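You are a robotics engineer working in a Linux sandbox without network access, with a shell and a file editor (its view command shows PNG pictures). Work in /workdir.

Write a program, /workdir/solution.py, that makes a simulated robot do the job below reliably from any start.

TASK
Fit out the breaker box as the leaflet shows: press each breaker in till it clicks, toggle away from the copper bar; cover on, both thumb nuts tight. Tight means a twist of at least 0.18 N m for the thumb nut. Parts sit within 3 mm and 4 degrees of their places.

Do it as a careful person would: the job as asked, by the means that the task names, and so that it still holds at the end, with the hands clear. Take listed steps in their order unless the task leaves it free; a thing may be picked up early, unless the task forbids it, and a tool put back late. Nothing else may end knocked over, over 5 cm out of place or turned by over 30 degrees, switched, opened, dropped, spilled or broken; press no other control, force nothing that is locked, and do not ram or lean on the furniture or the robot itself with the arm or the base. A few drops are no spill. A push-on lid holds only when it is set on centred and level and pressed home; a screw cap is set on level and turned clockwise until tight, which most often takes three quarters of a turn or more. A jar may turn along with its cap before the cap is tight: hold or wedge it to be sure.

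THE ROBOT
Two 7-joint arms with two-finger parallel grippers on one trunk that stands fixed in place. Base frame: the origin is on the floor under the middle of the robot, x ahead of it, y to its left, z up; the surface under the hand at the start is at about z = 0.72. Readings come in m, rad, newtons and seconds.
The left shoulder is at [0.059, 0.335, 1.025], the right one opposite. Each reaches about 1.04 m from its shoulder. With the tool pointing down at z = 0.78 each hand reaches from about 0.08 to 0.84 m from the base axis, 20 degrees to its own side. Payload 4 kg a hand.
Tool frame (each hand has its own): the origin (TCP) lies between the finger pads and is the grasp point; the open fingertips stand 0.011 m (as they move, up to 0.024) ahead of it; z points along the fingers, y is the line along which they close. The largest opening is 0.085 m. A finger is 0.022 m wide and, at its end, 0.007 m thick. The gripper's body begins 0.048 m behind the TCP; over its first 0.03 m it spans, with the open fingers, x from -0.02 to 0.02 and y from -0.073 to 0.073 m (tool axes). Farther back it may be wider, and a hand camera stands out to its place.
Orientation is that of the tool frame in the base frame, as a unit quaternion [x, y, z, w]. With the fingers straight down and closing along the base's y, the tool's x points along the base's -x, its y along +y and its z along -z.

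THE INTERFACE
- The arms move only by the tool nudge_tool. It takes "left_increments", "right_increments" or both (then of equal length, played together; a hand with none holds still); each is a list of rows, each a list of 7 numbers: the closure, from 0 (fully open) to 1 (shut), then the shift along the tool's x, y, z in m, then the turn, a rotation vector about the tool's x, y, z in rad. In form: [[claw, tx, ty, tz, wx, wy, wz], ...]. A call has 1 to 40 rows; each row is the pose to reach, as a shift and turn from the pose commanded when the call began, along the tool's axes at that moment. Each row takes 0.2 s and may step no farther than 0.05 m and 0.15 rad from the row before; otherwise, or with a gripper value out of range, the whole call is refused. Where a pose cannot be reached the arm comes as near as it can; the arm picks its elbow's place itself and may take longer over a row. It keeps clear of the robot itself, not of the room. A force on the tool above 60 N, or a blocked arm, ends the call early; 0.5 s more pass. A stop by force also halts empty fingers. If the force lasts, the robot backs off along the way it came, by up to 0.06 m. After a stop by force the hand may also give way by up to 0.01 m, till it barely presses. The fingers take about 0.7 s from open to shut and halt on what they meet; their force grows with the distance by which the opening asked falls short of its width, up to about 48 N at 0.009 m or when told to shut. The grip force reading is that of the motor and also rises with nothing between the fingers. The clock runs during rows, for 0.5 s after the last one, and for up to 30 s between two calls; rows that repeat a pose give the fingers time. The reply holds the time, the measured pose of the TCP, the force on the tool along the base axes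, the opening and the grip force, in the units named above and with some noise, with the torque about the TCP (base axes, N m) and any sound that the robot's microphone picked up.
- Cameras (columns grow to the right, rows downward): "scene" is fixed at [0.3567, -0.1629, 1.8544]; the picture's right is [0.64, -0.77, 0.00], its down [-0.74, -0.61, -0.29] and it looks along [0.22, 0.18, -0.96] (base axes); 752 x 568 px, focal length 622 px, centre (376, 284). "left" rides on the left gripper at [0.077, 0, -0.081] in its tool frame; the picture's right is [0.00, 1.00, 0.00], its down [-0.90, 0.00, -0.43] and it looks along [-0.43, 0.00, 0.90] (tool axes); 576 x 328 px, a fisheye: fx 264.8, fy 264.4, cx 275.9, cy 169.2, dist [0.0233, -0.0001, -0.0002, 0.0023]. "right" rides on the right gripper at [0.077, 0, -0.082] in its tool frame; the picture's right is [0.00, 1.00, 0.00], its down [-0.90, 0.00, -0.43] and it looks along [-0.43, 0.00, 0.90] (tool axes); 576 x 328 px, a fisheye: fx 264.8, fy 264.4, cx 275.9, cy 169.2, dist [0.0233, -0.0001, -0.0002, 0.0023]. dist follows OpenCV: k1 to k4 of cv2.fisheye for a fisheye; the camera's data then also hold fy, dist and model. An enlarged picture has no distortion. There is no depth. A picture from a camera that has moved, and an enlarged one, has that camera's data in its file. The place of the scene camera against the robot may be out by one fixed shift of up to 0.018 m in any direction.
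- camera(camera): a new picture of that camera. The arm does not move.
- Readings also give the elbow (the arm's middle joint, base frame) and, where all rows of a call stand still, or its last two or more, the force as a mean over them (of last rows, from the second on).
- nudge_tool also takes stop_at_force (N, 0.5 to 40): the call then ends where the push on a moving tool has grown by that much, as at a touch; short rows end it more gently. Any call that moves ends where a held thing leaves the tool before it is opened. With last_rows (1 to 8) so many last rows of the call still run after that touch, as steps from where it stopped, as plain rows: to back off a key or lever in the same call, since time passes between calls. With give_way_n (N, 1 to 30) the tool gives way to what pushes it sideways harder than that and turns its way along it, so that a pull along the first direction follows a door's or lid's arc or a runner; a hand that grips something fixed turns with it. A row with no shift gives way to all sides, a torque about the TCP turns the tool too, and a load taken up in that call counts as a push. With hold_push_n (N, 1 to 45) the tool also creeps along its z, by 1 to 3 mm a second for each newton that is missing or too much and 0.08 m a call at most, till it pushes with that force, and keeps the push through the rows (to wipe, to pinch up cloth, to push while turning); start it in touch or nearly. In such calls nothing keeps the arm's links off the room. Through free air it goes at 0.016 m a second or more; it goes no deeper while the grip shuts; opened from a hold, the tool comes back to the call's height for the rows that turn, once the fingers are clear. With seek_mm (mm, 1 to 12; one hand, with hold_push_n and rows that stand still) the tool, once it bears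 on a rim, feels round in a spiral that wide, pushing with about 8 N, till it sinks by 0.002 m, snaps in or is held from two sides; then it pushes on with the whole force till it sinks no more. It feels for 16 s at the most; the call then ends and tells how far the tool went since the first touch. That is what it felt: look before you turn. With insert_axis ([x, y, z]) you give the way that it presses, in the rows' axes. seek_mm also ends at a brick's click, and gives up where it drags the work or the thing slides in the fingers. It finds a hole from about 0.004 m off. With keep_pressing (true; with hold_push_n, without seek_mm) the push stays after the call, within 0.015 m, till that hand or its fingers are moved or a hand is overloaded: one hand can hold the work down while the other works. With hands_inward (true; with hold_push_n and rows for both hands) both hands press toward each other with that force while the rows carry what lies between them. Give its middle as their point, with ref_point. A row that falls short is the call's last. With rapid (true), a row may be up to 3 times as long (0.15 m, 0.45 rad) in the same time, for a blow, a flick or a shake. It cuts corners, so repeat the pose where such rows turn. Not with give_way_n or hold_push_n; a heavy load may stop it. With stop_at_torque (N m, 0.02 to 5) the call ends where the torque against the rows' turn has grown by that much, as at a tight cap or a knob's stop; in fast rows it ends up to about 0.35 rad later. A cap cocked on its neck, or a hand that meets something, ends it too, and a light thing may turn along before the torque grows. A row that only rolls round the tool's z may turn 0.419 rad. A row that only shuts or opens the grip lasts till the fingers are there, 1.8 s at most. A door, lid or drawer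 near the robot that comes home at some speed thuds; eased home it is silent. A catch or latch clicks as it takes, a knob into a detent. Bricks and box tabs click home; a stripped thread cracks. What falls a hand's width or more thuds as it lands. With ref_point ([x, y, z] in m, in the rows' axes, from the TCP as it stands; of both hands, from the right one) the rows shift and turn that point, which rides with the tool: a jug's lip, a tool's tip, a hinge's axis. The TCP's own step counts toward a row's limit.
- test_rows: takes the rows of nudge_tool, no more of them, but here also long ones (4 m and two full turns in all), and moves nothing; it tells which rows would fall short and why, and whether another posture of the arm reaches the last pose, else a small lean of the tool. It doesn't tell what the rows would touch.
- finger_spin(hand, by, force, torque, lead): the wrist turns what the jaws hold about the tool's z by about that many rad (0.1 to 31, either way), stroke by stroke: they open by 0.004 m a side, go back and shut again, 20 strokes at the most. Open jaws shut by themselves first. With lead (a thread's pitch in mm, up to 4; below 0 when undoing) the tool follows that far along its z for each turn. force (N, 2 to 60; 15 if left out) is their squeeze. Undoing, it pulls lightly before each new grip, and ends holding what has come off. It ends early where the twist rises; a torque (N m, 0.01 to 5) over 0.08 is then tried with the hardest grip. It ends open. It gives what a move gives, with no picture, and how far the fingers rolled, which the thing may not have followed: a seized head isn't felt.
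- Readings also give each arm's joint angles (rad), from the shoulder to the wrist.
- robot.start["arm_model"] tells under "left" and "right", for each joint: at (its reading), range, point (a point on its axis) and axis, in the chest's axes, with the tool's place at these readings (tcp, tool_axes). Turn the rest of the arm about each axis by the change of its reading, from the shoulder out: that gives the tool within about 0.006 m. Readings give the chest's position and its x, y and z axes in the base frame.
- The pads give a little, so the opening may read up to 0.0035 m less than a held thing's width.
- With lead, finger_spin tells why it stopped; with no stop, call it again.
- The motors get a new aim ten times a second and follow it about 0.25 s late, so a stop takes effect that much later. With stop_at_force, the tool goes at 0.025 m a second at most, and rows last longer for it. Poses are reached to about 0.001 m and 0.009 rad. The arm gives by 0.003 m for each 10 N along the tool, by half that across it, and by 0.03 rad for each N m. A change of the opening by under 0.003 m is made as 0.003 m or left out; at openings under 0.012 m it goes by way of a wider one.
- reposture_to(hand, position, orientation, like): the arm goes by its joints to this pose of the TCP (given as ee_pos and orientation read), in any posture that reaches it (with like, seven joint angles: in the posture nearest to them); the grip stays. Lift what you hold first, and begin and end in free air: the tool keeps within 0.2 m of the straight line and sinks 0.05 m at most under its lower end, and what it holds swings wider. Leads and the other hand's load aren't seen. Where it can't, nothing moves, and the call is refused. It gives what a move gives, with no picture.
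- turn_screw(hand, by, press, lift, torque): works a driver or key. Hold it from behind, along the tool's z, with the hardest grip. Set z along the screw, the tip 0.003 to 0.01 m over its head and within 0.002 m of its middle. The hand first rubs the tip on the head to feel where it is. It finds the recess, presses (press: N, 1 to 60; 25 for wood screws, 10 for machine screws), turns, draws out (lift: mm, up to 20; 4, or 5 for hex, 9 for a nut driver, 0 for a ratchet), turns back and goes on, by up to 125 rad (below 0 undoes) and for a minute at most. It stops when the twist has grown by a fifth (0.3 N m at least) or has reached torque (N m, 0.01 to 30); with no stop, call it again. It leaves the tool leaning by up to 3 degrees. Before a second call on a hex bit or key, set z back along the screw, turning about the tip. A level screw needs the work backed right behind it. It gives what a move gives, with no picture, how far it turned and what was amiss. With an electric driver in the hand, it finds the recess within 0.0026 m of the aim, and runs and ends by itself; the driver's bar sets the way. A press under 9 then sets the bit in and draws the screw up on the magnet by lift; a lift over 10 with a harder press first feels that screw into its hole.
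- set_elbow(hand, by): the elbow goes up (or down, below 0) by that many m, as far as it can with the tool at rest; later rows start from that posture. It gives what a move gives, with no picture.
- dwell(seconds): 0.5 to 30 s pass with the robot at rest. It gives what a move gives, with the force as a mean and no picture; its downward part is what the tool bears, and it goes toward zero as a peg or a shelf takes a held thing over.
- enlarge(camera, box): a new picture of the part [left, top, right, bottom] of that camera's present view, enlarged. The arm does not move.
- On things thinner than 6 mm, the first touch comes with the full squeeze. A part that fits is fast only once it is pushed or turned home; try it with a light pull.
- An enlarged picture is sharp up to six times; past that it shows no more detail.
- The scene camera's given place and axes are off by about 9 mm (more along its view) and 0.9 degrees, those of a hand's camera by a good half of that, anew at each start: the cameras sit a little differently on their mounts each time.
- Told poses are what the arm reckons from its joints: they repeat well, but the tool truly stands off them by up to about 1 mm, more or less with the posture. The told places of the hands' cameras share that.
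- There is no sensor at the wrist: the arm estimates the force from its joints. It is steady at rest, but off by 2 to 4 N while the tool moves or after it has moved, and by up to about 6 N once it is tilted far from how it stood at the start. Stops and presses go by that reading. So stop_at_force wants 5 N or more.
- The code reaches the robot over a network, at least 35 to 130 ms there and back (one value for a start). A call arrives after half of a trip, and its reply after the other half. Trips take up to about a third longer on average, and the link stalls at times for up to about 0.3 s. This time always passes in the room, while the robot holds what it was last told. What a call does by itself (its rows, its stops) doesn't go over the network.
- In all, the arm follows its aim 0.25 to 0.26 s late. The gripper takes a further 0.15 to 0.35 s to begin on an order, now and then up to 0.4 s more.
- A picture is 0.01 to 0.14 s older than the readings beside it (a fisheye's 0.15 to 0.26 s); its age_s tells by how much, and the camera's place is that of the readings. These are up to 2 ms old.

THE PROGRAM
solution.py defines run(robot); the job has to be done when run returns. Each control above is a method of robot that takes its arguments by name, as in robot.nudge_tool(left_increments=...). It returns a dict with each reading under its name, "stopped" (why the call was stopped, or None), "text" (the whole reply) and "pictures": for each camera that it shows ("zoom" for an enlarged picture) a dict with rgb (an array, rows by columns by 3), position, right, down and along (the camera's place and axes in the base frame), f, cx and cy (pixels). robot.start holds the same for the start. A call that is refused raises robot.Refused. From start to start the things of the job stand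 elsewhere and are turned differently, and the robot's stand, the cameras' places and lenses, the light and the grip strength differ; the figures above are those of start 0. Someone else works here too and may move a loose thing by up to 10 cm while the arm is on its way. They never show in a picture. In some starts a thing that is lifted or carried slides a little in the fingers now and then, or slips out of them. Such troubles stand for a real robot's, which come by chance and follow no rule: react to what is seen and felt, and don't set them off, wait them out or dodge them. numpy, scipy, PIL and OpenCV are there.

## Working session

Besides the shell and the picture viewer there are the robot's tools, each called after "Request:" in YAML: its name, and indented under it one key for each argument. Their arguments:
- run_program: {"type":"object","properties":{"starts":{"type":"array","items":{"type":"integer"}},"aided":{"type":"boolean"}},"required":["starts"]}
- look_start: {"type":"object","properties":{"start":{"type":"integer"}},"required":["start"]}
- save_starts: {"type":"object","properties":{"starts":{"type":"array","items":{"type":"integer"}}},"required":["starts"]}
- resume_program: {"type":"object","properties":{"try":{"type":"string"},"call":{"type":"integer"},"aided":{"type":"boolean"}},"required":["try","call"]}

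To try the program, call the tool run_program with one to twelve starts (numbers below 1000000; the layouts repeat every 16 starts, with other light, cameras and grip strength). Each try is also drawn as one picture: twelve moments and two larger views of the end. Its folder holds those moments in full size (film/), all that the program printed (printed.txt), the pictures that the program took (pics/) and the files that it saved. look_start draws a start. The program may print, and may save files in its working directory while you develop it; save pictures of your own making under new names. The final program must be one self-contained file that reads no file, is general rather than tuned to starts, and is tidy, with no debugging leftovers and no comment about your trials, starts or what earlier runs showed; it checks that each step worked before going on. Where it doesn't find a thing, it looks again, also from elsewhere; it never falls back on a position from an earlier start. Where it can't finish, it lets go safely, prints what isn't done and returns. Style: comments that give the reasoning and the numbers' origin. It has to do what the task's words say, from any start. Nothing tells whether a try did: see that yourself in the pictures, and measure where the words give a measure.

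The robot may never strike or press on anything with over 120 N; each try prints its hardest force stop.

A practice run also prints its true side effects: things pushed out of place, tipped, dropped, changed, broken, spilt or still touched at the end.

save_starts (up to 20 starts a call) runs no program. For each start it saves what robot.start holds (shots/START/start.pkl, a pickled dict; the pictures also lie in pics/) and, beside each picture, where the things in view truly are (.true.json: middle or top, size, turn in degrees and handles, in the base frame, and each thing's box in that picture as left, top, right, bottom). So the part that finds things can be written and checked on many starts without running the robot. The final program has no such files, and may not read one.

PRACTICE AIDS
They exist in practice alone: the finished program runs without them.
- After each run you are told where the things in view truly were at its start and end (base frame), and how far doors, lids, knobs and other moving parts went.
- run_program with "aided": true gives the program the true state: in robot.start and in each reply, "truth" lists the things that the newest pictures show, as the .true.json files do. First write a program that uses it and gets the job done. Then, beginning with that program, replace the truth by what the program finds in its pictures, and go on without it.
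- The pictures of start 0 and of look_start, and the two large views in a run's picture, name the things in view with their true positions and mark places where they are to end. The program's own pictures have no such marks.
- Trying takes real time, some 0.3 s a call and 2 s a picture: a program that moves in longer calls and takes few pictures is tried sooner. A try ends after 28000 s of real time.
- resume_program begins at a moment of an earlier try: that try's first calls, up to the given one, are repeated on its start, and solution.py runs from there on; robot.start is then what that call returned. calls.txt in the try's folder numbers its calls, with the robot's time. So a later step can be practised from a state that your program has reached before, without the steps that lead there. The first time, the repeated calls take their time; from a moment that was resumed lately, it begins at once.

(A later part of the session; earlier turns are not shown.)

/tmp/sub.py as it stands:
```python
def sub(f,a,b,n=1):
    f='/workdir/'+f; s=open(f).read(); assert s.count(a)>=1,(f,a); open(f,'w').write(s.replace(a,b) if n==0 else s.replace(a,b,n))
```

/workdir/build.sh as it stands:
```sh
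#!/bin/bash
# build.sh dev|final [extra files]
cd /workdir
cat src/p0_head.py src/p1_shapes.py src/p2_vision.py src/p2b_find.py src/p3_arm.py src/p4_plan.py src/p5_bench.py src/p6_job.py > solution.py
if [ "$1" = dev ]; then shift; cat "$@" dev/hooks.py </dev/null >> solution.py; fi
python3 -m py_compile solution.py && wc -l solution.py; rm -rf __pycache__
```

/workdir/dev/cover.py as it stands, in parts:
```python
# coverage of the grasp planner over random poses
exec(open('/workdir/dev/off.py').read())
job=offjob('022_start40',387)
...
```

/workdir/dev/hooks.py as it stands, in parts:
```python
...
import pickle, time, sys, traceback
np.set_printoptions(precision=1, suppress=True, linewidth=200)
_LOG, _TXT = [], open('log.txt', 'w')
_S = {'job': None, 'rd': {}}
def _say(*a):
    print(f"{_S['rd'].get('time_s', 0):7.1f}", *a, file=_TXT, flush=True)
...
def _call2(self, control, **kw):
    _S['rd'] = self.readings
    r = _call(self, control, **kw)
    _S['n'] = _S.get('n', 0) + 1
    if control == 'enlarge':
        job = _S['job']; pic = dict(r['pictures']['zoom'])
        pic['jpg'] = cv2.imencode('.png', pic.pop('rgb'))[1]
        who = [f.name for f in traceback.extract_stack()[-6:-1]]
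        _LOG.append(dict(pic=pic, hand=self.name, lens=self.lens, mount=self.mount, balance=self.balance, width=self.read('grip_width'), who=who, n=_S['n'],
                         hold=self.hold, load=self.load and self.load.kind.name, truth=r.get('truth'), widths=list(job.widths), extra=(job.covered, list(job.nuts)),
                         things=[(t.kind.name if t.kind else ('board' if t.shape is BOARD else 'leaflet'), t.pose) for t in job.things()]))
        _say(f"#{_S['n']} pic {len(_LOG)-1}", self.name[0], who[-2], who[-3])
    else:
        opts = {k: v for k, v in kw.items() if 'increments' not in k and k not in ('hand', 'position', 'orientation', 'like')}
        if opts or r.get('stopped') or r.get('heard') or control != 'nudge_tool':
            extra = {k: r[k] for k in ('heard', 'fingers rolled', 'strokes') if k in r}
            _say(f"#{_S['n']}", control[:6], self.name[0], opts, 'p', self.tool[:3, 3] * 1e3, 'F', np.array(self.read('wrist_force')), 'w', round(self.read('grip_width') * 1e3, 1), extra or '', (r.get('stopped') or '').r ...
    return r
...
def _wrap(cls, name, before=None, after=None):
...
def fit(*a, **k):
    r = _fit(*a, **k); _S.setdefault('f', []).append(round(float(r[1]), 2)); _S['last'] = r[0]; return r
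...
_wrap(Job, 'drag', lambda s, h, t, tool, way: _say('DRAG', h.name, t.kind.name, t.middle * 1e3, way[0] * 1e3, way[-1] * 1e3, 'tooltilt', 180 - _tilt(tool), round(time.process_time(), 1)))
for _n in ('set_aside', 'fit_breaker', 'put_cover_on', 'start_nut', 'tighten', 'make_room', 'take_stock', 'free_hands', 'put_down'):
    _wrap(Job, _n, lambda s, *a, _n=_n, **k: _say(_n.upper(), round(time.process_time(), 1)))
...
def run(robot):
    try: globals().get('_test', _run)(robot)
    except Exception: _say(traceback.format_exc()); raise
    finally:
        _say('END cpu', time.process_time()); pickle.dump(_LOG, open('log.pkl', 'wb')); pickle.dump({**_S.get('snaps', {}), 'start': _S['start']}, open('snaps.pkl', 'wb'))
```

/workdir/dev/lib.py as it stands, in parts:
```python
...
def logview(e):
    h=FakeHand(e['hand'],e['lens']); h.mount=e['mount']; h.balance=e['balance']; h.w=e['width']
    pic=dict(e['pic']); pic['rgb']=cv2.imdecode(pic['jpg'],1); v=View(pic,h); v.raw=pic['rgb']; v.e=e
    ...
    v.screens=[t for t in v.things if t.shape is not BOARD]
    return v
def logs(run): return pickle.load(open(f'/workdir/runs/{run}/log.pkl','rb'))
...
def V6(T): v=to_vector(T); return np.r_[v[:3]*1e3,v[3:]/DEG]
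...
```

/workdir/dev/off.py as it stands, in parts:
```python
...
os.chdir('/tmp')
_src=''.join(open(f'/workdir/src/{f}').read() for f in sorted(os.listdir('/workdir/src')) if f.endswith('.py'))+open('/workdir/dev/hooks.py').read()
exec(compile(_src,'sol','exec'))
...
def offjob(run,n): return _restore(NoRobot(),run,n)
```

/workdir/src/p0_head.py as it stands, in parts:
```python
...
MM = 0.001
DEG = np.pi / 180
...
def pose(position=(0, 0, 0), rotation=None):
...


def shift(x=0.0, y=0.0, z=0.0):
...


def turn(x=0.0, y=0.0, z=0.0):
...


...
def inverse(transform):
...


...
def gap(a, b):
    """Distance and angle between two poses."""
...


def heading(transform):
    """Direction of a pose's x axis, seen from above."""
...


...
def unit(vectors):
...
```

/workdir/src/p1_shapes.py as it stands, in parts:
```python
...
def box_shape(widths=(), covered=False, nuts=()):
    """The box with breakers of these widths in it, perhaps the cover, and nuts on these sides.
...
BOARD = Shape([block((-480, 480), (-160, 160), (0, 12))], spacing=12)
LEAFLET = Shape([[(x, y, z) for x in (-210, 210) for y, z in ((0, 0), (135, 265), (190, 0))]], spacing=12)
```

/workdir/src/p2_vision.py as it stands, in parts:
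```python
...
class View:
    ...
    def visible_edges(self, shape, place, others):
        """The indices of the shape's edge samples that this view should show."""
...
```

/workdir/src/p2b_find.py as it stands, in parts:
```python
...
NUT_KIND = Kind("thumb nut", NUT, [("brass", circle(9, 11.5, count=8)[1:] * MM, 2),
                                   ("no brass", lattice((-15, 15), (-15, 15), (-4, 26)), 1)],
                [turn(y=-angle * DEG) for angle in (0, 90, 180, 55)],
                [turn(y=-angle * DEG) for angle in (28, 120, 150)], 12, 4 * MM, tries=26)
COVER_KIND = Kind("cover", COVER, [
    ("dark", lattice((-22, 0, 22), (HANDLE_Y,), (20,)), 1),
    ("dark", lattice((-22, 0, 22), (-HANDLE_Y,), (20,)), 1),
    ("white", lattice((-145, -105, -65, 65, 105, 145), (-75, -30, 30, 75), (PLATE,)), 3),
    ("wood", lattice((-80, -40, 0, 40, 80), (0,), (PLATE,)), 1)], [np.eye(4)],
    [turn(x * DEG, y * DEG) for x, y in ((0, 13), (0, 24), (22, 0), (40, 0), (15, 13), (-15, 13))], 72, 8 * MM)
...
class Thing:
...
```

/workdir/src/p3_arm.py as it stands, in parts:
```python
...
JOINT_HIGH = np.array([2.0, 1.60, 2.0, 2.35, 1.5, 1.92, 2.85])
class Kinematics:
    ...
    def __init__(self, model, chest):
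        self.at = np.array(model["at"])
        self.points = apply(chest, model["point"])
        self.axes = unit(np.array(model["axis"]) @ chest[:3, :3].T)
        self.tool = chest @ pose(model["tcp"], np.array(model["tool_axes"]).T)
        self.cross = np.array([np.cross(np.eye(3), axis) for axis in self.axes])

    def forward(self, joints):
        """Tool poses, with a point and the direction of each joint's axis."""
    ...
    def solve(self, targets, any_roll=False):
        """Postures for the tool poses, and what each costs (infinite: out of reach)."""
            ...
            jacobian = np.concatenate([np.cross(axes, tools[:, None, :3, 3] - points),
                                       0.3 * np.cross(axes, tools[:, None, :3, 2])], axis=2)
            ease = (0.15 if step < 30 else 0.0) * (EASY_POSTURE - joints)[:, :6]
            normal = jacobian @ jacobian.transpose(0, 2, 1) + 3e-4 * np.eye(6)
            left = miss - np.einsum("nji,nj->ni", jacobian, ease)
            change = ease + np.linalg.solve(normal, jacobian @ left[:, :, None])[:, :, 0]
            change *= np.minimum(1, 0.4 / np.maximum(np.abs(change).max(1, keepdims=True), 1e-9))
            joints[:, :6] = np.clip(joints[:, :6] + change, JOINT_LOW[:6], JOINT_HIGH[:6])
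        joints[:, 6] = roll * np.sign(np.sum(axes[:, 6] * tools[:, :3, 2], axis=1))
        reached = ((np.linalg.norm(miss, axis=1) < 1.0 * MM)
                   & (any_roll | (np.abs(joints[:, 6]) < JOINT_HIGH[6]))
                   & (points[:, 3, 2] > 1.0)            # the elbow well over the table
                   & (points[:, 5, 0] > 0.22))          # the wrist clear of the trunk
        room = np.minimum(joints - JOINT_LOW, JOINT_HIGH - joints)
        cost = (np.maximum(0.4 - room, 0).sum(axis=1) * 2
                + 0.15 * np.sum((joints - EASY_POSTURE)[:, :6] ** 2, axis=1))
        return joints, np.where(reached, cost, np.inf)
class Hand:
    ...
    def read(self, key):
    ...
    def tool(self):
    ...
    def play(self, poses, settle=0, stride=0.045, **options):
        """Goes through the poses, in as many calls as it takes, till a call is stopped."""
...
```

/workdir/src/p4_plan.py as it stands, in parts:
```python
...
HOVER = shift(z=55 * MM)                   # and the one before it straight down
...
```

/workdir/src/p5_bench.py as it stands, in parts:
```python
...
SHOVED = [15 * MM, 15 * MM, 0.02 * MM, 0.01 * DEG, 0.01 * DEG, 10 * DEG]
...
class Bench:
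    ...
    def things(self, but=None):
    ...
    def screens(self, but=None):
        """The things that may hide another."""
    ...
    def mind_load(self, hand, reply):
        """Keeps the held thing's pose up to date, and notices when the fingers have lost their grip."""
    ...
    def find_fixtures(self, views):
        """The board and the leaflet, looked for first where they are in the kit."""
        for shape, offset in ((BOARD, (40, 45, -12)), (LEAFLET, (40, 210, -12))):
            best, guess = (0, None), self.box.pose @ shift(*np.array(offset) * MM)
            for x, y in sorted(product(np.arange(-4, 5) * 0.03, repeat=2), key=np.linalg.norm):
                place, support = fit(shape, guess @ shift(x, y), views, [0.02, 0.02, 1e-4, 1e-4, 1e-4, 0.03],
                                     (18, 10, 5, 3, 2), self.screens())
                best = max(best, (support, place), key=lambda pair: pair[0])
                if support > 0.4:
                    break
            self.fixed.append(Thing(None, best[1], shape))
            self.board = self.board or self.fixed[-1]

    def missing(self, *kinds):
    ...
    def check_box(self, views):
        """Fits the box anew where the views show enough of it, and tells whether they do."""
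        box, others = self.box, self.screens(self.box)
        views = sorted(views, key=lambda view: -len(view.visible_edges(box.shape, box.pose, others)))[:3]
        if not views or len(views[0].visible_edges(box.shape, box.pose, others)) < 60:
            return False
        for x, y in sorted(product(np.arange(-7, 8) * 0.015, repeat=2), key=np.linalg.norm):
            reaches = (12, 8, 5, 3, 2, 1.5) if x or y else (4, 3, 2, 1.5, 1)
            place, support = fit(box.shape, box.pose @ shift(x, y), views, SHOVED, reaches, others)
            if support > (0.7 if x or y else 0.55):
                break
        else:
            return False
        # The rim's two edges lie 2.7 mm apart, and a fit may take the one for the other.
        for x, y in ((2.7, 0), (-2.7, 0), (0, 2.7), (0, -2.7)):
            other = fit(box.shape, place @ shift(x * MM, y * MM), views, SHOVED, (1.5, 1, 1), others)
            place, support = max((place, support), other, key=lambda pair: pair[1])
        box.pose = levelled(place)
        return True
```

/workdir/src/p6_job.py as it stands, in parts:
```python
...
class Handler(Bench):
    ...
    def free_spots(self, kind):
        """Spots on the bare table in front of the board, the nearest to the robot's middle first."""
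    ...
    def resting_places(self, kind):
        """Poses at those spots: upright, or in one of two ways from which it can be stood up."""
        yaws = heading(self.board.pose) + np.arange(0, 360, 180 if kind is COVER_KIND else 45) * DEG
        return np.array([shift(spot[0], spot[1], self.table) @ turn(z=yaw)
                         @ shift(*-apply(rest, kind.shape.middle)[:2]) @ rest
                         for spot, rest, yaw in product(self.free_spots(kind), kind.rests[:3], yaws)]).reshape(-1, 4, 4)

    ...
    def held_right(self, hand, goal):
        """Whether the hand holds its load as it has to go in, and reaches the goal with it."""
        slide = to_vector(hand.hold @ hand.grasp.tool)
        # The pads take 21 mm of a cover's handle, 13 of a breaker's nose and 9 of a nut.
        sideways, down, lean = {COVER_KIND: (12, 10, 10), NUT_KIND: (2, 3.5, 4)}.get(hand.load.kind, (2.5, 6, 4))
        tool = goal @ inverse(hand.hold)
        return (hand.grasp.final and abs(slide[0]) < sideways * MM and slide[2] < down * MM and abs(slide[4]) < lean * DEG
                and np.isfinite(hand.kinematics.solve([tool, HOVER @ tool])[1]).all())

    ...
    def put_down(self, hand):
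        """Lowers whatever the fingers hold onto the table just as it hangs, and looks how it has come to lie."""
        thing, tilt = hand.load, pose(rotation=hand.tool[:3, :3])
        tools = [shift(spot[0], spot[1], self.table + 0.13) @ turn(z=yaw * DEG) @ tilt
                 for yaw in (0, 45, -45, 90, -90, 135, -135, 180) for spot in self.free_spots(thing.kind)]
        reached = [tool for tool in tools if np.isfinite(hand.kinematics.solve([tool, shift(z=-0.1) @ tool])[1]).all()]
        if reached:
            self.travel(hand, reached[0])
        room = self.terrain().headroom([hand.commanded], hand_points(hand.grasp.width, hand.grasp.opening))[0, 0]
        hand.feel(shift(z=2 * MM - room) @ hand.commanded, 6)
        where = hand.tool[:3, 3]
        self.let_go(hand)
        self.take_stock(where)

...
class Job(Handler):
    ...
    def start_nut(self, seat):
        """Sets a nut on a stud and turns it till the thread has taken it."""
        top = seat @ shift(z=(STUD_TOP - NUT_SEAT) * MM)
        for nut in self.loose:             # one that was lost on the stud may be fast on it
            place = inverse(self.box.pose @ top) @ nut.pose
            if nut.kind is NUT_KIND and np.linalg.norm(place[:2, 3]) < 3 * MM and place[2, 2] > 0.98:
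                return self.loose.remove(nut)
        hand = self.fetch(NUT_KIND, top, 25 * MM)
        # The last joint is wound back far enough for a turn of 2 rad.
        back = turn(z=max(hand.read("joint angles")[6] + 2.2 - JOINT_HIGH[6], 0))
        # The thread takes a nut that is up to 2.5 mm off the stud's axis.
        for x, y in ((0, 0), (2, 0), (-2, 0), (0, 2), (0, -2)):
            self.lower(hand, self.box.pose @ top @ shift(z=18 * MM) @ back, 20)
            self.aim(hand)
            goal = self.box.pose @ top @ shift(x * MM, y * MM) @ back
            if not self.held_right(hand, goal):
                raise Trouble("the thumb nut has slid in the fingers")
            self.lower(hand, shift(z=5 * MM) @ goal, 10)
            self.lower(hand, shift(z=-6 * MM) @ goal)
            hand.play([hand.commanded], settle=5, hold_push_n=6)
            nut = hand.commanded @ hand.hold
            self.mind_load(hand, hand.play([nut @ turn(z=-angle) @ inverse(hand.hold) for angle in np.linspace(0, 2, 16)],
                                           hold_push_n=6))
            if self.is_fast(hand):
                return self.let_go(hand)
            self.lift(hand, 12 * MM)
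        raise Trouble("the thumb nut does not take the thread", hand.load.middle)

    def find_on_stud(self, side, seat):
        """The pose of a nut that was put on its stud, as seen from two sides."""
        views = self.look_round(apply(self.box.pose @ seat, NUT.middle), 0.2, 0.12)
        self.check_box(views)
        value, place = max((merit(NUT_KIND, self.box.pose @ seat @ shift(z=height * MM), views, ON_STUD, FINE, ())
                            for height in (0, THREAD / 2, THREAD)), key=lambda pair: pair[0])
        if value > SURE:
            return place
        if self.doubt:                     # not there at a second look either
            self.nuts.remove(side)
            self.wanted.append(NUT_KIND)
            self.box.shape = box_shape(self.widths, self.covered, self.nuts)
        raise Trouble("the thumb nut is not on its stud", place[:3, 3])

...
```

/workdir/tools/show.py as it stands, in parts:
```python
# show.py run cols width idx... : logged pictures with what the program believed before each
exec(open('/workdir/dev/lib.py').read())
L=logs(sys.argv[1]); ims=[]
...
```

```bash
cd /workdir && cat > /tmp/e3.py <<'E'
exec(open('/tmp/sub.py').read())
f='src/p5_bench.py'
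sub(f,'''        """The board and the leaflet, looked for first where they are in the kit."""
        for shape, offset in ((BOARD, (40, 45, -12)), (LEAFLET, (40, 210, -12))):
            best, guess = (0, None), self.box.pose @ shift(*np.array(offset) * MM)
            for x, y in sorted(product(np.arange(-4, 5) * 0.03, repeat=2), key=np.linalg.norm):
                place, support = fit(shape, guess @ shift(x, y), views, [0.02, 0.02, 1e-4, 1e-4, 1e-4, 0.03],
                                     (18, 10, 5, 3, 2), self.screens())
                best = max(best, (support, place), key=lambda pair: pair[0])
                if support > 0.4:
                    break
            self.fixed.append(Thing(None, best[1], shape))
            self.board = self.board or self.fixed[-1]
''','''        """The leaflet, and the board in front of it.

        The board's edges, wood on wood, rate as little as 0.3, so it is only looked for
        close to where the box and the leaflet put it.
        """
        def best(shape, guess, steps):
            fits = (fit(shape, guess @ shift(x, y), views, [0.02, 0.02, 1e-4, 1e-4, 1e-4, 0.03],
                        (18, 10, 5, 3, 2), self.screens()) for x, y in product(steps * 0.03, repeat=2))
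            return Thing(None, max(fits, key=lambda pair: pair[1] - 2 * gap(guess, pair[0])[0])[0], shape)

        leaflet = best(LEAFLET, self.box.pose @ shift(0.04, 0.214, -12 * MM), np.arange(-3, 4))
        self.board = best(BOARD, leaflet.pose @ shift(y=-0.169), np.arange(-1, 2))
        self.fixed += [self.board, leaflet]
''')
sub(f,'''        """Fits the box anew where the views show enough of it, and tells whether they do."""
        box, others = self.box, self.screens(self.box)
        views = sorted(views, key=lambda view: -len(view.visible_edges(box.shape, box.pose, others)))[:3]
        if not views or len(views[0].visible_edges(box.shape, box.pose, others)) < 60:
            return False
        for x, y in sorted(product(np.arange(-7, 8) * 0.015, repeat=2), key=np.linalg.norm):
            reaches = (12, 8, 5, 3, 2, 1.5) if x or y else (4, 3, 2, 1.5, 1)
            place, support = fit(box.shape, box.pose @ shift(x, y), views, SHOVED, reaches, others)
            if support > (0.7 if x or y else 0.55):
                break
        else:
            return False
''','''        """Fits the box anew where the views show enough of it. Tells whether its place is still known."""
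        def shown(view, place):
            return len(view.visible_edges(box.shape, place, others))

        box, others = self.box, self.screens(self.box)
        views = sorted(views, key=lambda view: -shown(view, box.pose))[:3]
        if not views or shown(views[0], box.pose) < 60:
            return True
        place, support = fit(box.shape, box.pose, views, SHOVED, (4, 3, 2, 1.5, 1), others)
        if support < 0.55:                 # it has been shoved, by up to 10 cm and 30 degrees
            for x, y, yaw in sorted(product(range(-5, 6), range(-5, 6), range(-3, 4)), key=np.linalg.norm):
                guess = box.pose @ shift(x * 0.02, y * 0.02) @ turn(z=yaw * 10 * DEG)
                place, support = fit(box.shape, guess, views, SHOVED, (16, 10, 6, 3, 2, 1.5), others)
                if support > 0.7 and shown(views[0], place) >= 60:
                    break
            else:
                return False
''')
f='src/p3_arm.py'
sub(f,'''        self.cross = np.array([np.cross(np.eye(3), axis) for axis in self.axes])
''','''        self.cross = np.array([np.cross(np.eye(3), axis) for axis in self.axes])
        self.sense = np.sign(self.axes[6] @ self.tool[:3, 2])      # of the last joint, about the tool's z
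''')
sub(f,"roll * np.sign(np.sum(axes[:, 6] * tools[:, :3, 2], axis=1))","roll * self.sense")
f='src/p6_job.py'
sub(f,'''        """Poses at those spots: upright, or in one of two ways from which it can be stood up."""
        yaws = heading(self.board.pose) + np.arange(0, 360, 180 if kind is COVER_KIND else 45) * DEG
''','''        """Poses at those spots: upright, or on one of its other faces, from which it can be stood up."""
        yaws = heading(self.board.pose) + np.arange(0, 360, 180 if kind is COVER_KIND else 45) * DEG
        rests = kind.rests[:3] if kind is NUT_KIND else kind.rests
''')
sub(f,"product(self.free_spots(kind), kind.rests[:3], yaws)","product(self.free_spots(kind), rests, yaws)")
sub(f,'''        """Lowers whatever the fingers hold onto the table just as it hangs, and looks how it has come to lie."""
''','''        """Lowers whatever the fingers hold onto the table just as it hangs, and looks how it has come to lie.

        It is turned about the upright by chance, so that other grasps come within reach.
        """
''')
sub(f,'''        tools = [shift(spot[0], spot[1], self.table + 0.13) @ turn(z=yaw * DEG) @ tilt
                 for yaw in (0, 45, -45, 90, -90, 135, -135, 180) for spot in self.free_spots(thing.kind)]
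''','''        tools = [shift(spot[0], spot[1], self.table + 0.13) @ turn(z=yaw * 45 * DEG) @ tilt
                 for spot, yaw in product(self.free_spots(thing.kind), self.chance.permutation(8))]
''')
sub(f,'''        # The last joint is wound back far enough for a turn of 2 rad.
        back = turn(z=max(hand.read("joint angles")[6] + 2.2 - JOINT_HIGH[6], 0))
''','''        back = self.wind_back(hand, top)
''')
sub(f,'''    def find_on_stud(self, side, seat):''','''    def wind_back(self, hand, top):
        """Turns the held nut over its stud till the last joint has 2 rad to go clockwise. Gives that turn.

        Where there is a choice, the camera is brought to the outer side, from which it sees the box.
        """
        def stance(yaw):
            return self.box.pose @ top @ shift(z=25 * MM) @ turn(z=yaw) @ inverse(hand.hold)

        roll = hand.kinematics.sense * hand.read("joint angles")[6]
        yaws = roll - np.linspace(0.4 - JOINT_HIGH[6], JOINT_HIGH[6] - 2.3, 13)
        yaw = max(yaws, key=lambda yaw: stance(yaw)[:3, 0] @ (self.box.pose[:3, :3] @ unit(top[:3, 3])) - 0.1 * abs(yaw))
        self.mind_load(hand, hand.play([stance(angle) for angle in np.linspace(0, yaw, 8)], settle=1))
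        return turn(z=yaw)

    def find_on_stud(self, side, seat):''')
sub('dev/hooks.py',"    _S['n'] = _S.get('n', 0) + 1\n","    _S['n'] = _S.get('n', 0) + 1\n    if _S['n'] > 1300: raise SystemError('too long')\n")
sub('dev/hooks.py',"for _n in ('set_aside',","_wrap(Job, 'wind_back', None, lambda s, p, r, h, top: _say('WIND', h.name, round(heading(r) / DEG), h.read('joint angles'), h.tool[:2, 0] * 100))\nfor _n in ('set_aside',")
sub('dev/hooks.py',"'start': _S['start']}","'start': _S.get('start')}")
E
python3 /tmp/e3.py; cat > /tmp/t22.py <<'E'
exec(open('/workdir/dev/off.py').read())
_lib=open('/workdir/dev/lib.py').read(); exec(_lib[_lib.index('np.set_print'):])
import glob
job=offjob('025_start46',466); print([h.kinematics.sense for h in job.hands])
L=logs('025_start46')
vs=[logview(L[i]) for i in (105,106)]; job.loose=[]; job.box.shape=box_shape(job.widths,True,[-1])
t0=time.time(); print(job.check_box(vs),V6(job.box.pose),time.time()-t0)
for run in sorted(glob.glob('/workdir/runs/02[25]*')):
    run=os.path.basename(run); L=logs(run)
    vs=[logview(e) for e in L[:17] if 'sweep' in e['who']][:8]
    job.box=vs[0].things[0]; job.fixed=[job.box]; job.loose=[]; t0=time.time(); job.find_fixtures(vs)
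    print(run,len(vs),[V6(inverse(job.box.pose)@t.pose)[[0,1,5]] for t in job.fixed[1:]],round(time.time()-t0,1))
E
python3 /tmp/t22.py
```

```text
[np.float64(1.0), np.float64(-1.0)]
True [581.34 -30.95 731.04   0.     0.   -70.84] 2.4598727226257324
022_start35 8 [array([40.81, 43.71, -0.12]), array([ 40.57, 209.82,  -0.03])] 1.6
022_start40 8 [array([40.26, 44.43,  0.09]), array([ 39.83, 214.25,   0.31])] 1.6
022_start41 8 [array([40.49, 44.7 , -0.02]), array([ 41.24, 214.62,   0.12])] 1.7
022_start42 8 [array([39.99, 44.75,  0.2 ]), array([ 39.15, 210.64,   0.18])] 1.7
025_start38 8 [array([39.21, 45.28,  0.16]), array([ 39.23, 213.65,   0.16])] 1.8
025_start43 8 [array([41.16, 44.81, -0.27]), array([ 40.76, 211.25,  -0.14])] 1.8
025_start44 8 [array([41.08, 44.71, -0.11]), array([ 41.22, 214.87,   0.18])] 1.9
025_start45 8 [array([40.21, 44.28, -0.14]), array([ 40.11, 213.75,  -0.03])] 1.6
025_start46 8 [array([40.4 , 43.36, -0.18]), array([ 40.58, 213.76,  -0.19])] 1.7
025_start47 8 [array([40.89, 46.43, -0.51]), array([ 40.96, 214.27,   0.15])] 1.7
```

```bash
cd /workdir && cat > /tmp/e4.py <<'E'
exec(open('/tmp/sub.py').read())
sub('src/p6_job.py',"hand.kinematics.solve([tool, HOVER @ tool])[1]).all())","hand.kinematics.solve([tool, HOVER @ tool], any_roll=True)[1]).all())")
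E
python3 /tmp/e4.py; rm -rf runs/02*/pics; ./build.sh dev
```

```text
2100 solution.py
```

Request:
run_program:
  starts: [38,43,46,47]

```text
start 38: the program ran to its end; ended at 1428 s after 478 calls; force stops 0; side effects: none; picture: runs/027_start38/film.png
truly, at the start (base frame, m): breaker cover middle [0.595, -0.41, 0.753], turned -90.0 degrees; double breaker middle [0.462, 0.334, 0.754], turned -180.0 degrees; ground-fault breaker middle [0.587, 0.389, 0.74], turned 90.0 degrees; single breaker middle [0.462, 0.171, 0.741], turned -180.0 degrees; single breaker middle [0.714, 0.121, 0.744], turned 40.0 degrees; ground-fault breaker middle [0.722, 0.038, 0.744], turned -23.0 degrees; single breaker middle [0.706, 0.392, 0.74], turned 90.0 degrees; single breaker middle [0.793, 0.169, 0.744], turned -13.0 degrees; thumb nut middle [0.765, -0.476, 0.74], turned 45.0 degrees; thumb nut middle [0.724, -0.219, 0.74], turned 41.0 degrees; breaker box middle [0.595, -0.07, 0.771], turned -90.0 degrees; breaker box kit board middle [0.64, -0.11, 0.73], turned -90.0 degrees; breaker box leaflet middle [0.902, -0.11, 0.853], turned -90.0 degrees
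truly, at the end (base frame, m): breaker cover middle [0.595, -0.069, 0.811], turned -90.0 degrees; double breaker middle [0.595, 0.006, 0.782], turned -90.0 degrees; ground-fault breaker middle [0.596, -0.032, 0.782], turned -90.0 degrees; single breaker middle [0.596, -0.082, 0.782], turned -90.0 degrees; single breaker middle [0.596, -0.133, 0.782], turned -90.0 degrees; ground-fault breaker middle [0.596, -0.108, 0.782], turned -90.0 degrees; single breaker middle [0.596, -0.057, 0.782], turned -90.0 degrees; single breaker middle [0.596, -0.159, 0.782], turned -90.0 degrees; thumb nut middle [0.596, -0.199, 0.809], turned -168.0 degrees; thumb nut middle [0.595, 0.059, 0.809], turned 131.0 degrees
Done.

start 43: the program ran to its end; ended at 1626 s after 593 calls; force stops 0; side effects: none; picture: runs/027_start43/film.png
truly, at the start (base frame, m): breaker cover middle [0.595, -0.41, 0.753], turned -90.0 degrees; double breaker middle [0.769, 0.339, 0.757], turned -150.0 degrees; ground-fault breaker middle [0.6, 0.215, 0.744], turned 177.0 degrees; single breaker middle [0.831, 0.188, 0.739], turned 0.0 degrees; single breaker middle [0.603, 0.396, 0.739], turned 90.0 degrees; ground-fault breaker middle [0.651, 0.121, 0.744], turned 84.0 degrees; single breaker middle [0.732, 0.228, 0.744], turned -99.0 degrees; single breaker middle [0.731, -0.127, 0.744], turned 157.0 degrees; thumb nut middle [0.746, -0.213, 0.74], turned -70.0 degrees; thumb nut middle [0.767, -0.435, 0.74], turned 95.0 degrees; breaker box middle [0.595, -0.07, 0.771], turned -90.0 degrees; breaker box kit board middle [0.64, -0.11, 0.73], turned -90.0 degrees; breaker box leaflet middle [0.902, -0.11, 0.853], turned -90.0 degrees
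truly, at the end (base frame, m): breaker cover middle [0.596, -0.07, 0.811], turned -90.0 degrees; double breaker middle [0.596, 0.006, 0.782], turned -90.0 degrees; ground-fault breaker middle [0.596, -0.032, 0.782], turned -90.0 degrees; single breaker middle [0.596, -0.159, 0.782], turned -90.0 degrees; single breaker middle [0.596, -0.083, 0.782], turned -90.0 degrees; ground-fault breaker middle [0.596, -0.108, 0.782], turned -90.0 degrees; single breaker middle [0.596, -0.057, 0.782], turned -90.0 degrees; single breaker middle [0.596, -0.134, 0.782], turned -90.0 degrees; thumb nut middle [0.596, 0.059, 0.809], turned -27.0 degrees; thumb nut middle [0.596, -0.199, 0.809], turned 153.0 degrees
Trouble: the double breaker slipped in the left hand.
Trouble: the ground-fault breaker slipped in the left hand.
Trouble: the single breaker slipped in the left hand.
Trouble: the grip on the single breaker is 0 mm wide.
Done.

start 46: the program ran to its end; ended at 1614 s after 595 calls; force stops 0; side effects: none; picture: runs/027_start46/film.png
truly, at the start (base frame, m): breaker cover middle [0.595, -0.36, 0.753], turned -90.0 degrees; double breaker middle [0.821, 0.27, 0.753], turned 0.0 degrees; ground-fault breaker middle [0.489, 0.263, 0.744], turned 47.0 degrees; single breaker middle [0.675, 0.283, 0.744], turned 130.0 degrees; single breaker middle [0.582, 0.45, 0.739], turned 90.0 degrees; ground-fault breaker middle [0.722, -0.036, 0.744], turned -168.0 degrees; single breaker middle [0.56, 0.257, 0.769], turned 30.0 degrees; single breaker middle [0.706, 0.395, 0.744], turned 144.0 degrees; thumb nut middle [0.833, -0.363, 0.728], turned -21.0 degrees; thumb nut middle [0.739, -0.153, 0.74], turned -122.0 degrees; breaker box middle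 [0.595, -0.02, 0.771], turned -90.0 degrees; breaker box kit board middle [0.64, -0.06, 0.73], turned -90.0 degrees; breaker box leaflet middle [0.903, -0.06, 0.853], turned -90.0 degrees
truly, at the end (base frame, m): breaker cover middle [0.595, -0.02, 0.811], turned -90.0 degrees; double breaker middle [0.596, 0.056, 0.782], turned -90.0 degrees; ground-fault breaker middle [0.596, 0.018, 0.782], turned -90.0 degrees; single breaker middle [0.596, -0.083, 0.782], turned -90.0 degrees; single breaker middle [0.596, -0.033, 0.782], turned -90.0 degrees; ground-fault breaker middle [0.596, -0.058, 0.782], turned -90.0 degrees; single breaker middle [0.596, -0.007, 0.782], turned -90.0 degrees; single breaker middle [0.596, -0.109, 0.782], turned -90.0 degrees; thumb nut middle [0.596, -0.149, 0.809], turned 145.0 degrees; thumb nut middle [0.595, 0.109, 0.809], turned 160.0 degrees
Trouble: the single breaker slipped in the left hand.
Trouble: the single breaker slipped in the left hand.
Trouble: the single breaker slipped in the right hand.
Trouble: the ground-fault breaker slipped in the right hand.
Trouble: the single breaker slipped in the left hand.
Done.

start 47: the program ran to its end; ended at 1476 s after 512 calls; force stops 0; side effects: none; picture: runs/027_start47/film.png
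truly, at the start (base frame, m): breaker cover middle [0.595, -0.36, 0.753], turned -90.0 degrees; double breaker middle [0.703, 0.394, 0.757], turned -177.0 degrees; ground-fault breaker middle [0.494, 0.213, 0.744], turned 105.0 degrees; single breaker middle [0.624, 0.28, 0.744], turned 78.0 degrees; single breaker middle [0.568, 0.395, 0.744], turned -51.0 degrees; ground-fault breaker middle [0.768, 0.228, 0.744], turned 3.0 degrees; single breaker middle [0.762, 0.396, 0.769], turned -169.0 degrees; single breaker middle [0.756, -0.123, 0.744], turned 14.0 degrees; thumb nut middle [0.765, -0.431, 0.74], turned -167.0 degrees; thumb nut middle [0.78, -0.383, 0.74], turned -111.0 degrees; breaker box middle [0.595, -0.02, 0.771], turned -90.0 degrees; breaker box kit board middle [0.64, -0.06, 0.73], turned -90.0 degrees; breaker box leaflet middle [0.903, -0.06, 0.853], turned -90.0 degrees
truly, at the end (base frame, m): breaker cover middle [0.595, -0.019, 0.811], turned -90.0 degrees; double breaker middle [0.595, 0.057, 0.782], turned -90.0 degrees; ground-fault breaker middle [0.596, 0.019, 0.782], turned -90.0 degrees; single breaker middle [0.596, -0.032, 0.782], turned -90.0 degrees; single breaker middle [0.596, -0.083, 0.782], turned -90.0 degrees; ground-fault breaker middle [0.596, -0.057, 0.782], turned -90.0 degrees; single breaker middle [0.596, -0.007, 0.782], turned -90.0 degrees; single breaker middle [0.596, -0.108, 0.782], turned -90.0 degrees; thumb nut middle [0.595, 0.11, 0.809], turned -118.0 degrees; thumb nut middle [0.596, -0.148, 0.809], turned -104.0 degrees
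Trouble: the single breaker slipped in the right hand.
Trouble: the thumb nut slipped in the right hand.
Trouble: the thumb nut slipped in the right hand.
Done.
```

Request:
run_program:
  starts: [32,33,34,36,37,39]

```text
start 32: the program ran to its end; ended at 1390 s after 494 calls; force stops 0; side effects: none; picture: runs/028_start32/film.png
truly, at the start (base frame, m): breaker cover middle [0.595, -0.41, 0.753], turned -90.0 degrees; double breaker middle [0.626, 0.138, 0.757], turned -20.0 degrees; ground-fault breaker middle [0.463, 0.212, 0.741], turned -180.0 degrees; single breaker middle [0.745, 0.368, 0.744], turned 79.0 degrees; single breaker middle [0.477, 0.316, 0.744], turned -180.0 degrees; ground-fault breaker middle [0.771, 0.129, 0.744], turned 164.0 degrees; single breaker middle [0.628, 0.386, 0.741], turned 90.0 degrees; single breaker middle [0.821, 0.196, 0.74], turned 0.0 degrees; thumb nut middle [0.729, -0.378, 0.74], turned -161.0 degrees; thumb nut middle [0.745, -0.248, 0.74], turned 116.0 degrees; breaker box middle [0.595, -0.07, 0.771], turned -90.0 degrees; breaker box kit board middle [0.64, -0.11, 0.73], turned -90.0 degrees
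truly, at the end (base frame, m): breaker cover middle [0.595, -0.07, 0.811], turned -90.0 degrees; double breaker middle [0.596, 0.007, 0.782], turned -90.0 degrees; ground-fault breaker middle [0.596, -0.031, 0.782], turned -90.0 degrees; single breaker middle [0.596, -0.133, 0.782], turned -90.0 degrees; single breaker middle [0.596, -0.057, 0.782], turned -90.0 degrees; ground-fault breaker middle [0.596, -0.108, 0.782], turned -90.0 degrees; single breaker middle [0.596, -0.082, 0.782], turned -91.0 degrees; single breaker middle [0.596, -0.158, 0.782], turned -90.0 degrees; thumb nut middle [0.596, 0.06, 0.809], turned 42.0 degrees; thumb nut middle [0.596, -0.198, 0.809], turned 25.0 degrees
Done.

start 33: the program ran to its end; ended at 638 s after 366 calls; force stops 0; side effects: breaker fault is still touched; picture: runs/028_start33/film.png
truly, at the start (base frame, m): breaker cover middle [0.595, -0.26, 0.753], turned -90.0 degrees; double breaker middle [0.829, 0.301, 0.751], turned -5.0 degrees; ground-fault breaker middle [0.541, 0.533, 0.742], turned 90.0 degrees; single breaker middle [0.74, 0.491, 0.744], turned 162.0 degrees; single breaker middle [0.744, 0.29, 0.744], turned 122.0 degrees; ground-fault breaker middle [0.683, 0.404, 0.744], turned 92.0 degrees; single breaker middle [0.648, 0.328, 0.744], turned 128.0 degrees; single breaker middle [0.459, 0.257, 0.74], turned -180.0 degrees; thumb nut middle [0.734, -0.071, 0.74], turned -94.0 degrees; thumb nut middle [0.765, -0.21, 0.74], turned 83.0 degrees; breaker box middle [0.595, 0.08, 0.771], turned -90.0 degrees; breaker box kit board middle [0.639, 0.04, 0.73], turned -90.0 degrees
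truly, at the end (base frame, m): breaker cover middle [0.595, -0.26, 0.753], turned -90.0 degrees; double breaker middle [0.595, 0.156, 0.782], turned -90.0 degrees; ground-fault breaker middle [0.389, -0.109, 0.969], turned -139.0 degrees; single breaker middle [0.741, 0.49, 0.744], turned 163.0 degrees; single breaker middle [0.595, 0.067, 0.782], turned -90.0 degrees; ground-fault breaker middle [0.595, 0.118, 0.782], turned -90.0 degrees; single breaker middle [0.595, 0.093, 0.782], turned -90.0 degrees; single breaker middle [0.459, 0.257, 0.74], turned -180.0 degrees; thumb nut middle [0.734, -0.071, 0.74], turned -94.0 degrees; thumb nut middle [0.765, -0.21, 0.74], turned 83.0 degrees; breaker box middle [0.595, 0.08, 0.771], turned -90.0 degrees; breaker box kit board middle [0.64, 0.04, 0.73], turned -90.0 degrees
Trouble: the single breaker has slid in the fingers.
Trouble: the ground-fault breaker slipped in the left hand.
Trouble: reposture_to was refused: it found no way there; nothing moved.
Trouble: reposture_to was refused: it found no way there; nothing moved.
Trouble: reposture_to was refused: it found no way there; nothing moved.
Trouble: reposture_to was refused: it found no way there; nothing moved.
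Trouble: reposture_to was refused: it found no way there; nothing moved.
Trouble: reposture_to was refused: it found no way there; nothing moved.
Trouble: reposture_to was refused: it found no way there; nothing moved.
Trouble: reposture_to was refused: it found no way there; nothing moved.
Trouble: reposture_to was refused: it found no way there; nothing moved.
Trouble: reposture_to was refused: it found no way there; nothing moved.
Trouble: reposture_to was refused: it found no way there; nothing moved.
Trouble: reposture_to was refused: it found no way there; nothing moved.
Trouble: reposture_to was refused: it found no way there; nothing moved.
Trouble: reposture_to was refused: it found no way there; nothing moved.
Trouble: reposture_to was refused: it found no way there; nothing moved.
Trouble: reposture_to was refused: it found no way there; nothing moved.
Not done: the ground-fault breaker in place 5, the single breaker in place 6, the single breaker in place 7, the cover, the left thumb nut, the right thumb nut

start 34: the program ran to its end; ended at 1422 s after 507 calls; force stops 0; side effects: none; picture: runs/028_start34/film.png
truly, at the start (base frame, m): breaker cover middle [0.645, -0.41, 0.753], turned -90.0 degrees; double breaker middle [0.749, 0.408, 0.751], turned 90.0 degrees; ground-fault breaker middle [0.592, 0.388, 0.741], turned 90.0 degrees; single breaker middle [0.62, 0.245, 0.744], turned 168.0 degrees; single breaker middle [0.525, 0.262, 0.744], turned -180.0 degrees; ground-fault breaker middle [0.681, 0.285, 0.744], turned 3.0 degrees; single breaker middle [0.764, 0.285, 0.744], turned 18.0 degrees; single breaker middle [0.77, 0.123, 0.744], turned 86.0 degrees; thumb nut middle [0.816, -0.266, 0.74], turned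 176.0 degrees; thumb nut middle [0.762, -0.331, 0.74], turned 179.0 degrees
truly, at the end (base frame, m): breaker cover middle [0.646, -0.071, 0.811], turned -90.0 degrees; double breaker middle [0.646, 0.006, 0.782], turned -90.0 degrees; ground-fault breaker middle [0.646, -0.108, 0.782], turned -90.0 degrees; single breaker middle [0.646, -0.133, 0.782], turned -90.0 degrees; single breaker middle [0.646, -0.057, 0.782], turned -90.0 degrees; ground-fault breaker middle [0.646, -0.032, 0.782], turned -90.0 degrees; single breaker middle [0.646, -0.082, 0.782], turned -90.0 degrees; single breaker middle [0.646, -0.159, 0.782], turned -90.0 degrees; thumb nut middle [0.646, 0.059, 0.809], turned 66.0 degrees; thumb nut middle [0.646, -0.199, 0.809], turned -87.0 degrees
Done.

start 36: the program ran to its end; ended at 1405 s after 520 calls; force stops 0; side effects: none; picture: runs/028_start36/film.png
truly, at the start (base frame, m): breaker cover middle [0.595, -0.31, 0.753], turned -90.0 degrees; double breaker middle [0.488, 0.417, 0.757], turned -130.0 degrees; ground-fault breaker middle [0.787, 0.284, 0.744], turned 65.0 degrees; single breaker middle [0.662, 0.338, 0.744], turned 108.0 degrees; single breaker middle [0.466, 0.191, 0.742], turned -180.0 degrees; ground-fault breaker middle [0.452, 0.289, 0.739], turned 180.0 degrees; single breaker middle [0.615, 0.427, 0.744], turned -168.0 degrees; single breaker middle [0.779, 0.366, 0.744], turned -7.0 degrees; thumb nut middle [0.754, 0.085, 0.74], turned 48.0 degrees; thumb nut middle [0.715, -0.259, 0.74], turned 124.0 degrees; breaker box middle [0.595, 0.03, 0.771], turned -90.0 degrees; breaker box kit board middle [0.64, -0.01, 0.73], turned -90.0 degrees
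truly, at the end (base frame, m): breaker cover middle [0.596, 0.029, 0.811], turned -90.0 degrees; double breaker middle [0.596, 0.106, 0.782], turned -90.0 degrees; ground-fault breaker middle [0.596, -0.008, 0.782], turned -90.0 degrees; single breaker middle [0.596, 0.017, 0.782], turned -90.0 degrees; single breaker middle [0.596, 0.043, 0.782], turned -90.0 degrees; ground-fault breaker middle [0.596, 0.068, 0.782], turned -91.0 degrees; single breaker middle [0.595, -0.033, 0.782], turned -90.0 degrees; single breaker middle [0.595, -0.059, 0.782], turned -90.0 degrees; thumb nut middle [0.596, 0.159, 0.809], turned -67.0 degrees; thumb nut middle [0.595, -0.099, 0.809], turned 169.0 degrees
Trouble: the double breaker slipped in the left hand.
Trouble: the thumb nut slipped in the right hand.
Done.

start 37: the program ran to its end; ended at 1197 s after 592 calls; force stops 0; side effects: none; picture: runs/028_start37/film.png
truly, at the start (base frame, m): breaker cover middle [0.595, -0.36, 0.753], turned -90.0 degrees; double breaker middle [0.725, 0.408, 0.757], turned 85.0 degrees; ground-fault breaker middle [0.519, 0.286, 0.744], turned 85.0 degrees; single breaker middle [0.461, 0.167, 0.74], turned 180.0 degrees; single breaker middle [0.618, 0.421, 0.744], turned 86.0 degrees; ground-fault breaker middle [0.785, 0.207, 0.744], turned -3.0 degrees; single breaker middle [0.501, 0.364, 0.744], turned 9.0 degrees; single breaker middle [0.686, 0.198, 0.744], turned 48.0 degrees; thumb nut middle [0.719, -0.158, 0.74], turned -60.0 degrees; thumb nut middle [0.796, -0.38, 0.74], turned 65.0 degrees; breaker box middle [0.595, -0.02, 0.771], turned -90.0 degrees; breaker box kit board middle [0.64, -0.06, 0.73], turned -90.0 degrees
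truly, at the end (base frame, m): breaker cover middle [0.595, -0.36, 0.753], turned -90.0 degrees; double breaker middle [0.595, 0.056, 0.782], turned -90.0 degrees; ground-fault breaker middle [0.519, 0.286, 0.744], turned 88.0 degrees; single breaker middle [0.461, 0.167, 0.74], turned 180.0 degrees; single breaker middle [0.588, -0.022, 0.785], turned -79.0 degrees; ground-fault breaker middle [0.595, 0.018, 0.782], turned -90.0 degrees; single breaker middle [0.386, -0.061, 0.757], turned 135.0 degrees; single breaker middle [0.686, 0.198, 0.744], turned 50.0 degrees; thumb nut middle [0.719, -0.158, 0.74], turned -60.0 degrees; thumb nut middle [0.796, -0.38, 0.74], turned 65.0 degrees
Trouble: the single breaker slipped in the left hand.
Trouble: the single breaker slipped in the left hand.
Trouble: the single breaker met something over its slot.
Trouble: the single breaker slipped in the left hand.
Trouble: the single breaker met something over its slot.
Trouble: the single breaker met something over its slot.
Trouble: the single breaker met something over its slot.
Trouble: the single breaker met something over its slot.
Trouble: the single breaker met something over its slot.
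Trouble: the single breaker met something over its slot.
Trouble: the single breaker met something over its slot.
Trouble: the single breaker met something over its slot.
Trouble: the single breaker met something over its slot.
Trouble: the single breaker met something over its slot.
Not done: the single breaker in place 3, the single breaker in place 4, the ground-fault breaker in place 5, the single breaker in place 6, the single breaker in place 7, the cover, the left thumb nut, the right thumb nut

start 39: the program ran to its end; ended at 1934 s after 719 calls; force stops 0; side effects: none; picture: runs/028_start39/film.png
truly, at the start (base frame, m): breaker cover middle [0.645, -0.31, 0.753], turned -90.0 degrees; double breaker middle [0.734, 0.469, 0.757], turned 97.0 degrees; ground-fault breaker middle [0.682, 0.29, 0.744], turned 4.0 degrees; single breaker middle [0.784, 0.13, 0.744], turned -158.0 degrees; single breaker middle [0.613, 0.476, 0.743], turned 90.0 degrees; ground-fault breaker middle [0.759, 0.377, 0.744], turned -127.0 degrees; single breaker middle [0.556, 0.398, 0.744], turned -117.0 degrees; single breaker middle [0.853, 0.348, 0.744], turned -18.0 degrees; thumb nut middle [0.781, -0.392, 0.74], turned 101.0 degrees; thumb nut middle [0.767, -0.339, 0.74], turned 90.0 degrees; breaker box middle [0.645, 0.03, 0.771], turned -90.0 degrees; breaker box kit board middle [0.69, -0.01, 0.73], turned -90.0 degrees
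truly, at the end (base frame, m): breaker cover middle [0.646, 0.03, 0.811], turned -90.0 degrees; double breaker middle [0.646, 0.106, 0.782], turned -90.0 degrees; ground-fault breaker middle [0.646, -0.008, 0.782], turned -90.0 degrees; single breaker middle [0.646, -0.059, 0.782], turned -90.0 degrees; single breaker middle [0.646, 0.017, 0.782], turned -90.0 degrees; ground-fault breaker middle [0.646, 0.068, 0.782], turned -90.0 degrees; single breaker middle [0.646, 0.043, 0.782], turned -90.0 degrees; single breaker middle [0.646, -0.034, 0.782], turned -90.0 degrees; thumb nut middle [0.646, 0.159, 0.809], turned 126.0 degrees; thumb nut middle [0.646, -0.099, 0.809], turned -52.0 degrees
Trouble: the ground-fault breaker slipped in the right hand.
Trouble: the fingers met something on their way to the ground-fault breaker.
Trouble: the ground-fault breaker slipped in the left hand.
Trouble: the ground-fault breaker touched down too early.
Trouble: the single breaker slipped in the left hand.
Trouble: the single breaker slipped in the left hand.
Trouble: the ground-fault breaker slipped in the left hand.
Done.
```

```bash
cd /workdir; grep -h "WIND \|DRAG" runs/02[78]*/log.txt | grep -v UNWIND | cut -c1-130
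```

```text
  427.3 DRAG right ground-fault breaker [722.1  37.5 745.1] [20. -0. -0.] [ 35. -26.  -0.] tooltilt 25 61.2
  848.7 WIND right 53 [0.487, 1.051, -0.44, 0.778, 0.386, 1.37, 0.646] [12.7 99.2]
 1159.7 WIND right -95 [0.248, 0.731, 0.017, 1.381, -0.014, 1.026, -0.304] [99.7 -7.6]
 1111.0 WIND right 5 [0.541, 1.025, -0.25, 0.794, 0.211, 1.337, 0.942] [-9.2 99.6]
 1377.8 WIND right -95 [0.262, 0.728, 0.04, 1.391, -0.026, 1.016, -0.302] [99.6 -8.4]
  617.9 DRAG left ground-fault breaker [722.9 -34.9 744.1] [20.  0.  0.] [46.  15.1  0. ] tooltilt 25 92.4
 1067.2 WIND right 3 [0.525, 1.234, -0.887, 0.503, 0.826, 1.583, 0.716] [-5.2 99.9]
 1372.8 WIND right 105 [-0.213, 1.23, -1.461, 1.292, 1.215, 1.566, 2.335] [-96.8 -25. ]
  871.1 WIND right -6 [0.621, 1.136, -0.265, 0.545, 0.236, 1.473, 0.705] [10.7 99.4]
 1209.8 WIND right -95 [0.405, 0.761, 0.152, 1.326, -0.119, 1.056, -0.323] [99.6 -8.6]
  876.4 WIND right -47 [0.485, 1.051, -0.442, 0.78, 0.386, 1.368, 1.012] [-23.6  97.2]
 1149.9 WIND right 25 [-0.138, 0.86, -0.733, 1.36, 0.593, 1.145, 2.393] [-99.6   8.6]
  706.1 DRAG left single breaker [770.6 122.8 745. ] [0. 0. 0.] [-182.2  104.4    0. ] tooltilt 10 81.2
  900.2 WIND left -3 [0.227, 1.026, -0.564, 0.895, 0.487, 1.332, -2.196] [ 4.5 99.9]
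 1179.2 WIND right -120 [0.143, 0.84, -0.154, 1.176, 0.131, 1.121, -0.305] [100.   -0.6]
  852.0 WIND left -2 [0.86, 1.021, 1.21, 1.363, -0.944, 1.382, -1.197] [ 3.4 99.9]
 1153.2 WIND right 92 [-0.005, 0.997, -0.934, 1.21, 0.773, 1.292, 2.292] [-99.9  -4.2]
 1179.8 DRAG left single breaker [783.8 130.6 745.6] [20. -0.  0.] [ 20.1 100.    0. ] tooltilt 25 161.0
 1419.2 WIND left 3 [0.236, 0.871, -0.096, 1.096, 0.079, 1.178, -1.951] [-5.2 99.9]
 1693.2 WIND right 90 [0.026, 1.105, -0.998, 0.977, 0.86, 1.424, 2.337] [-100.    -0.4]
```

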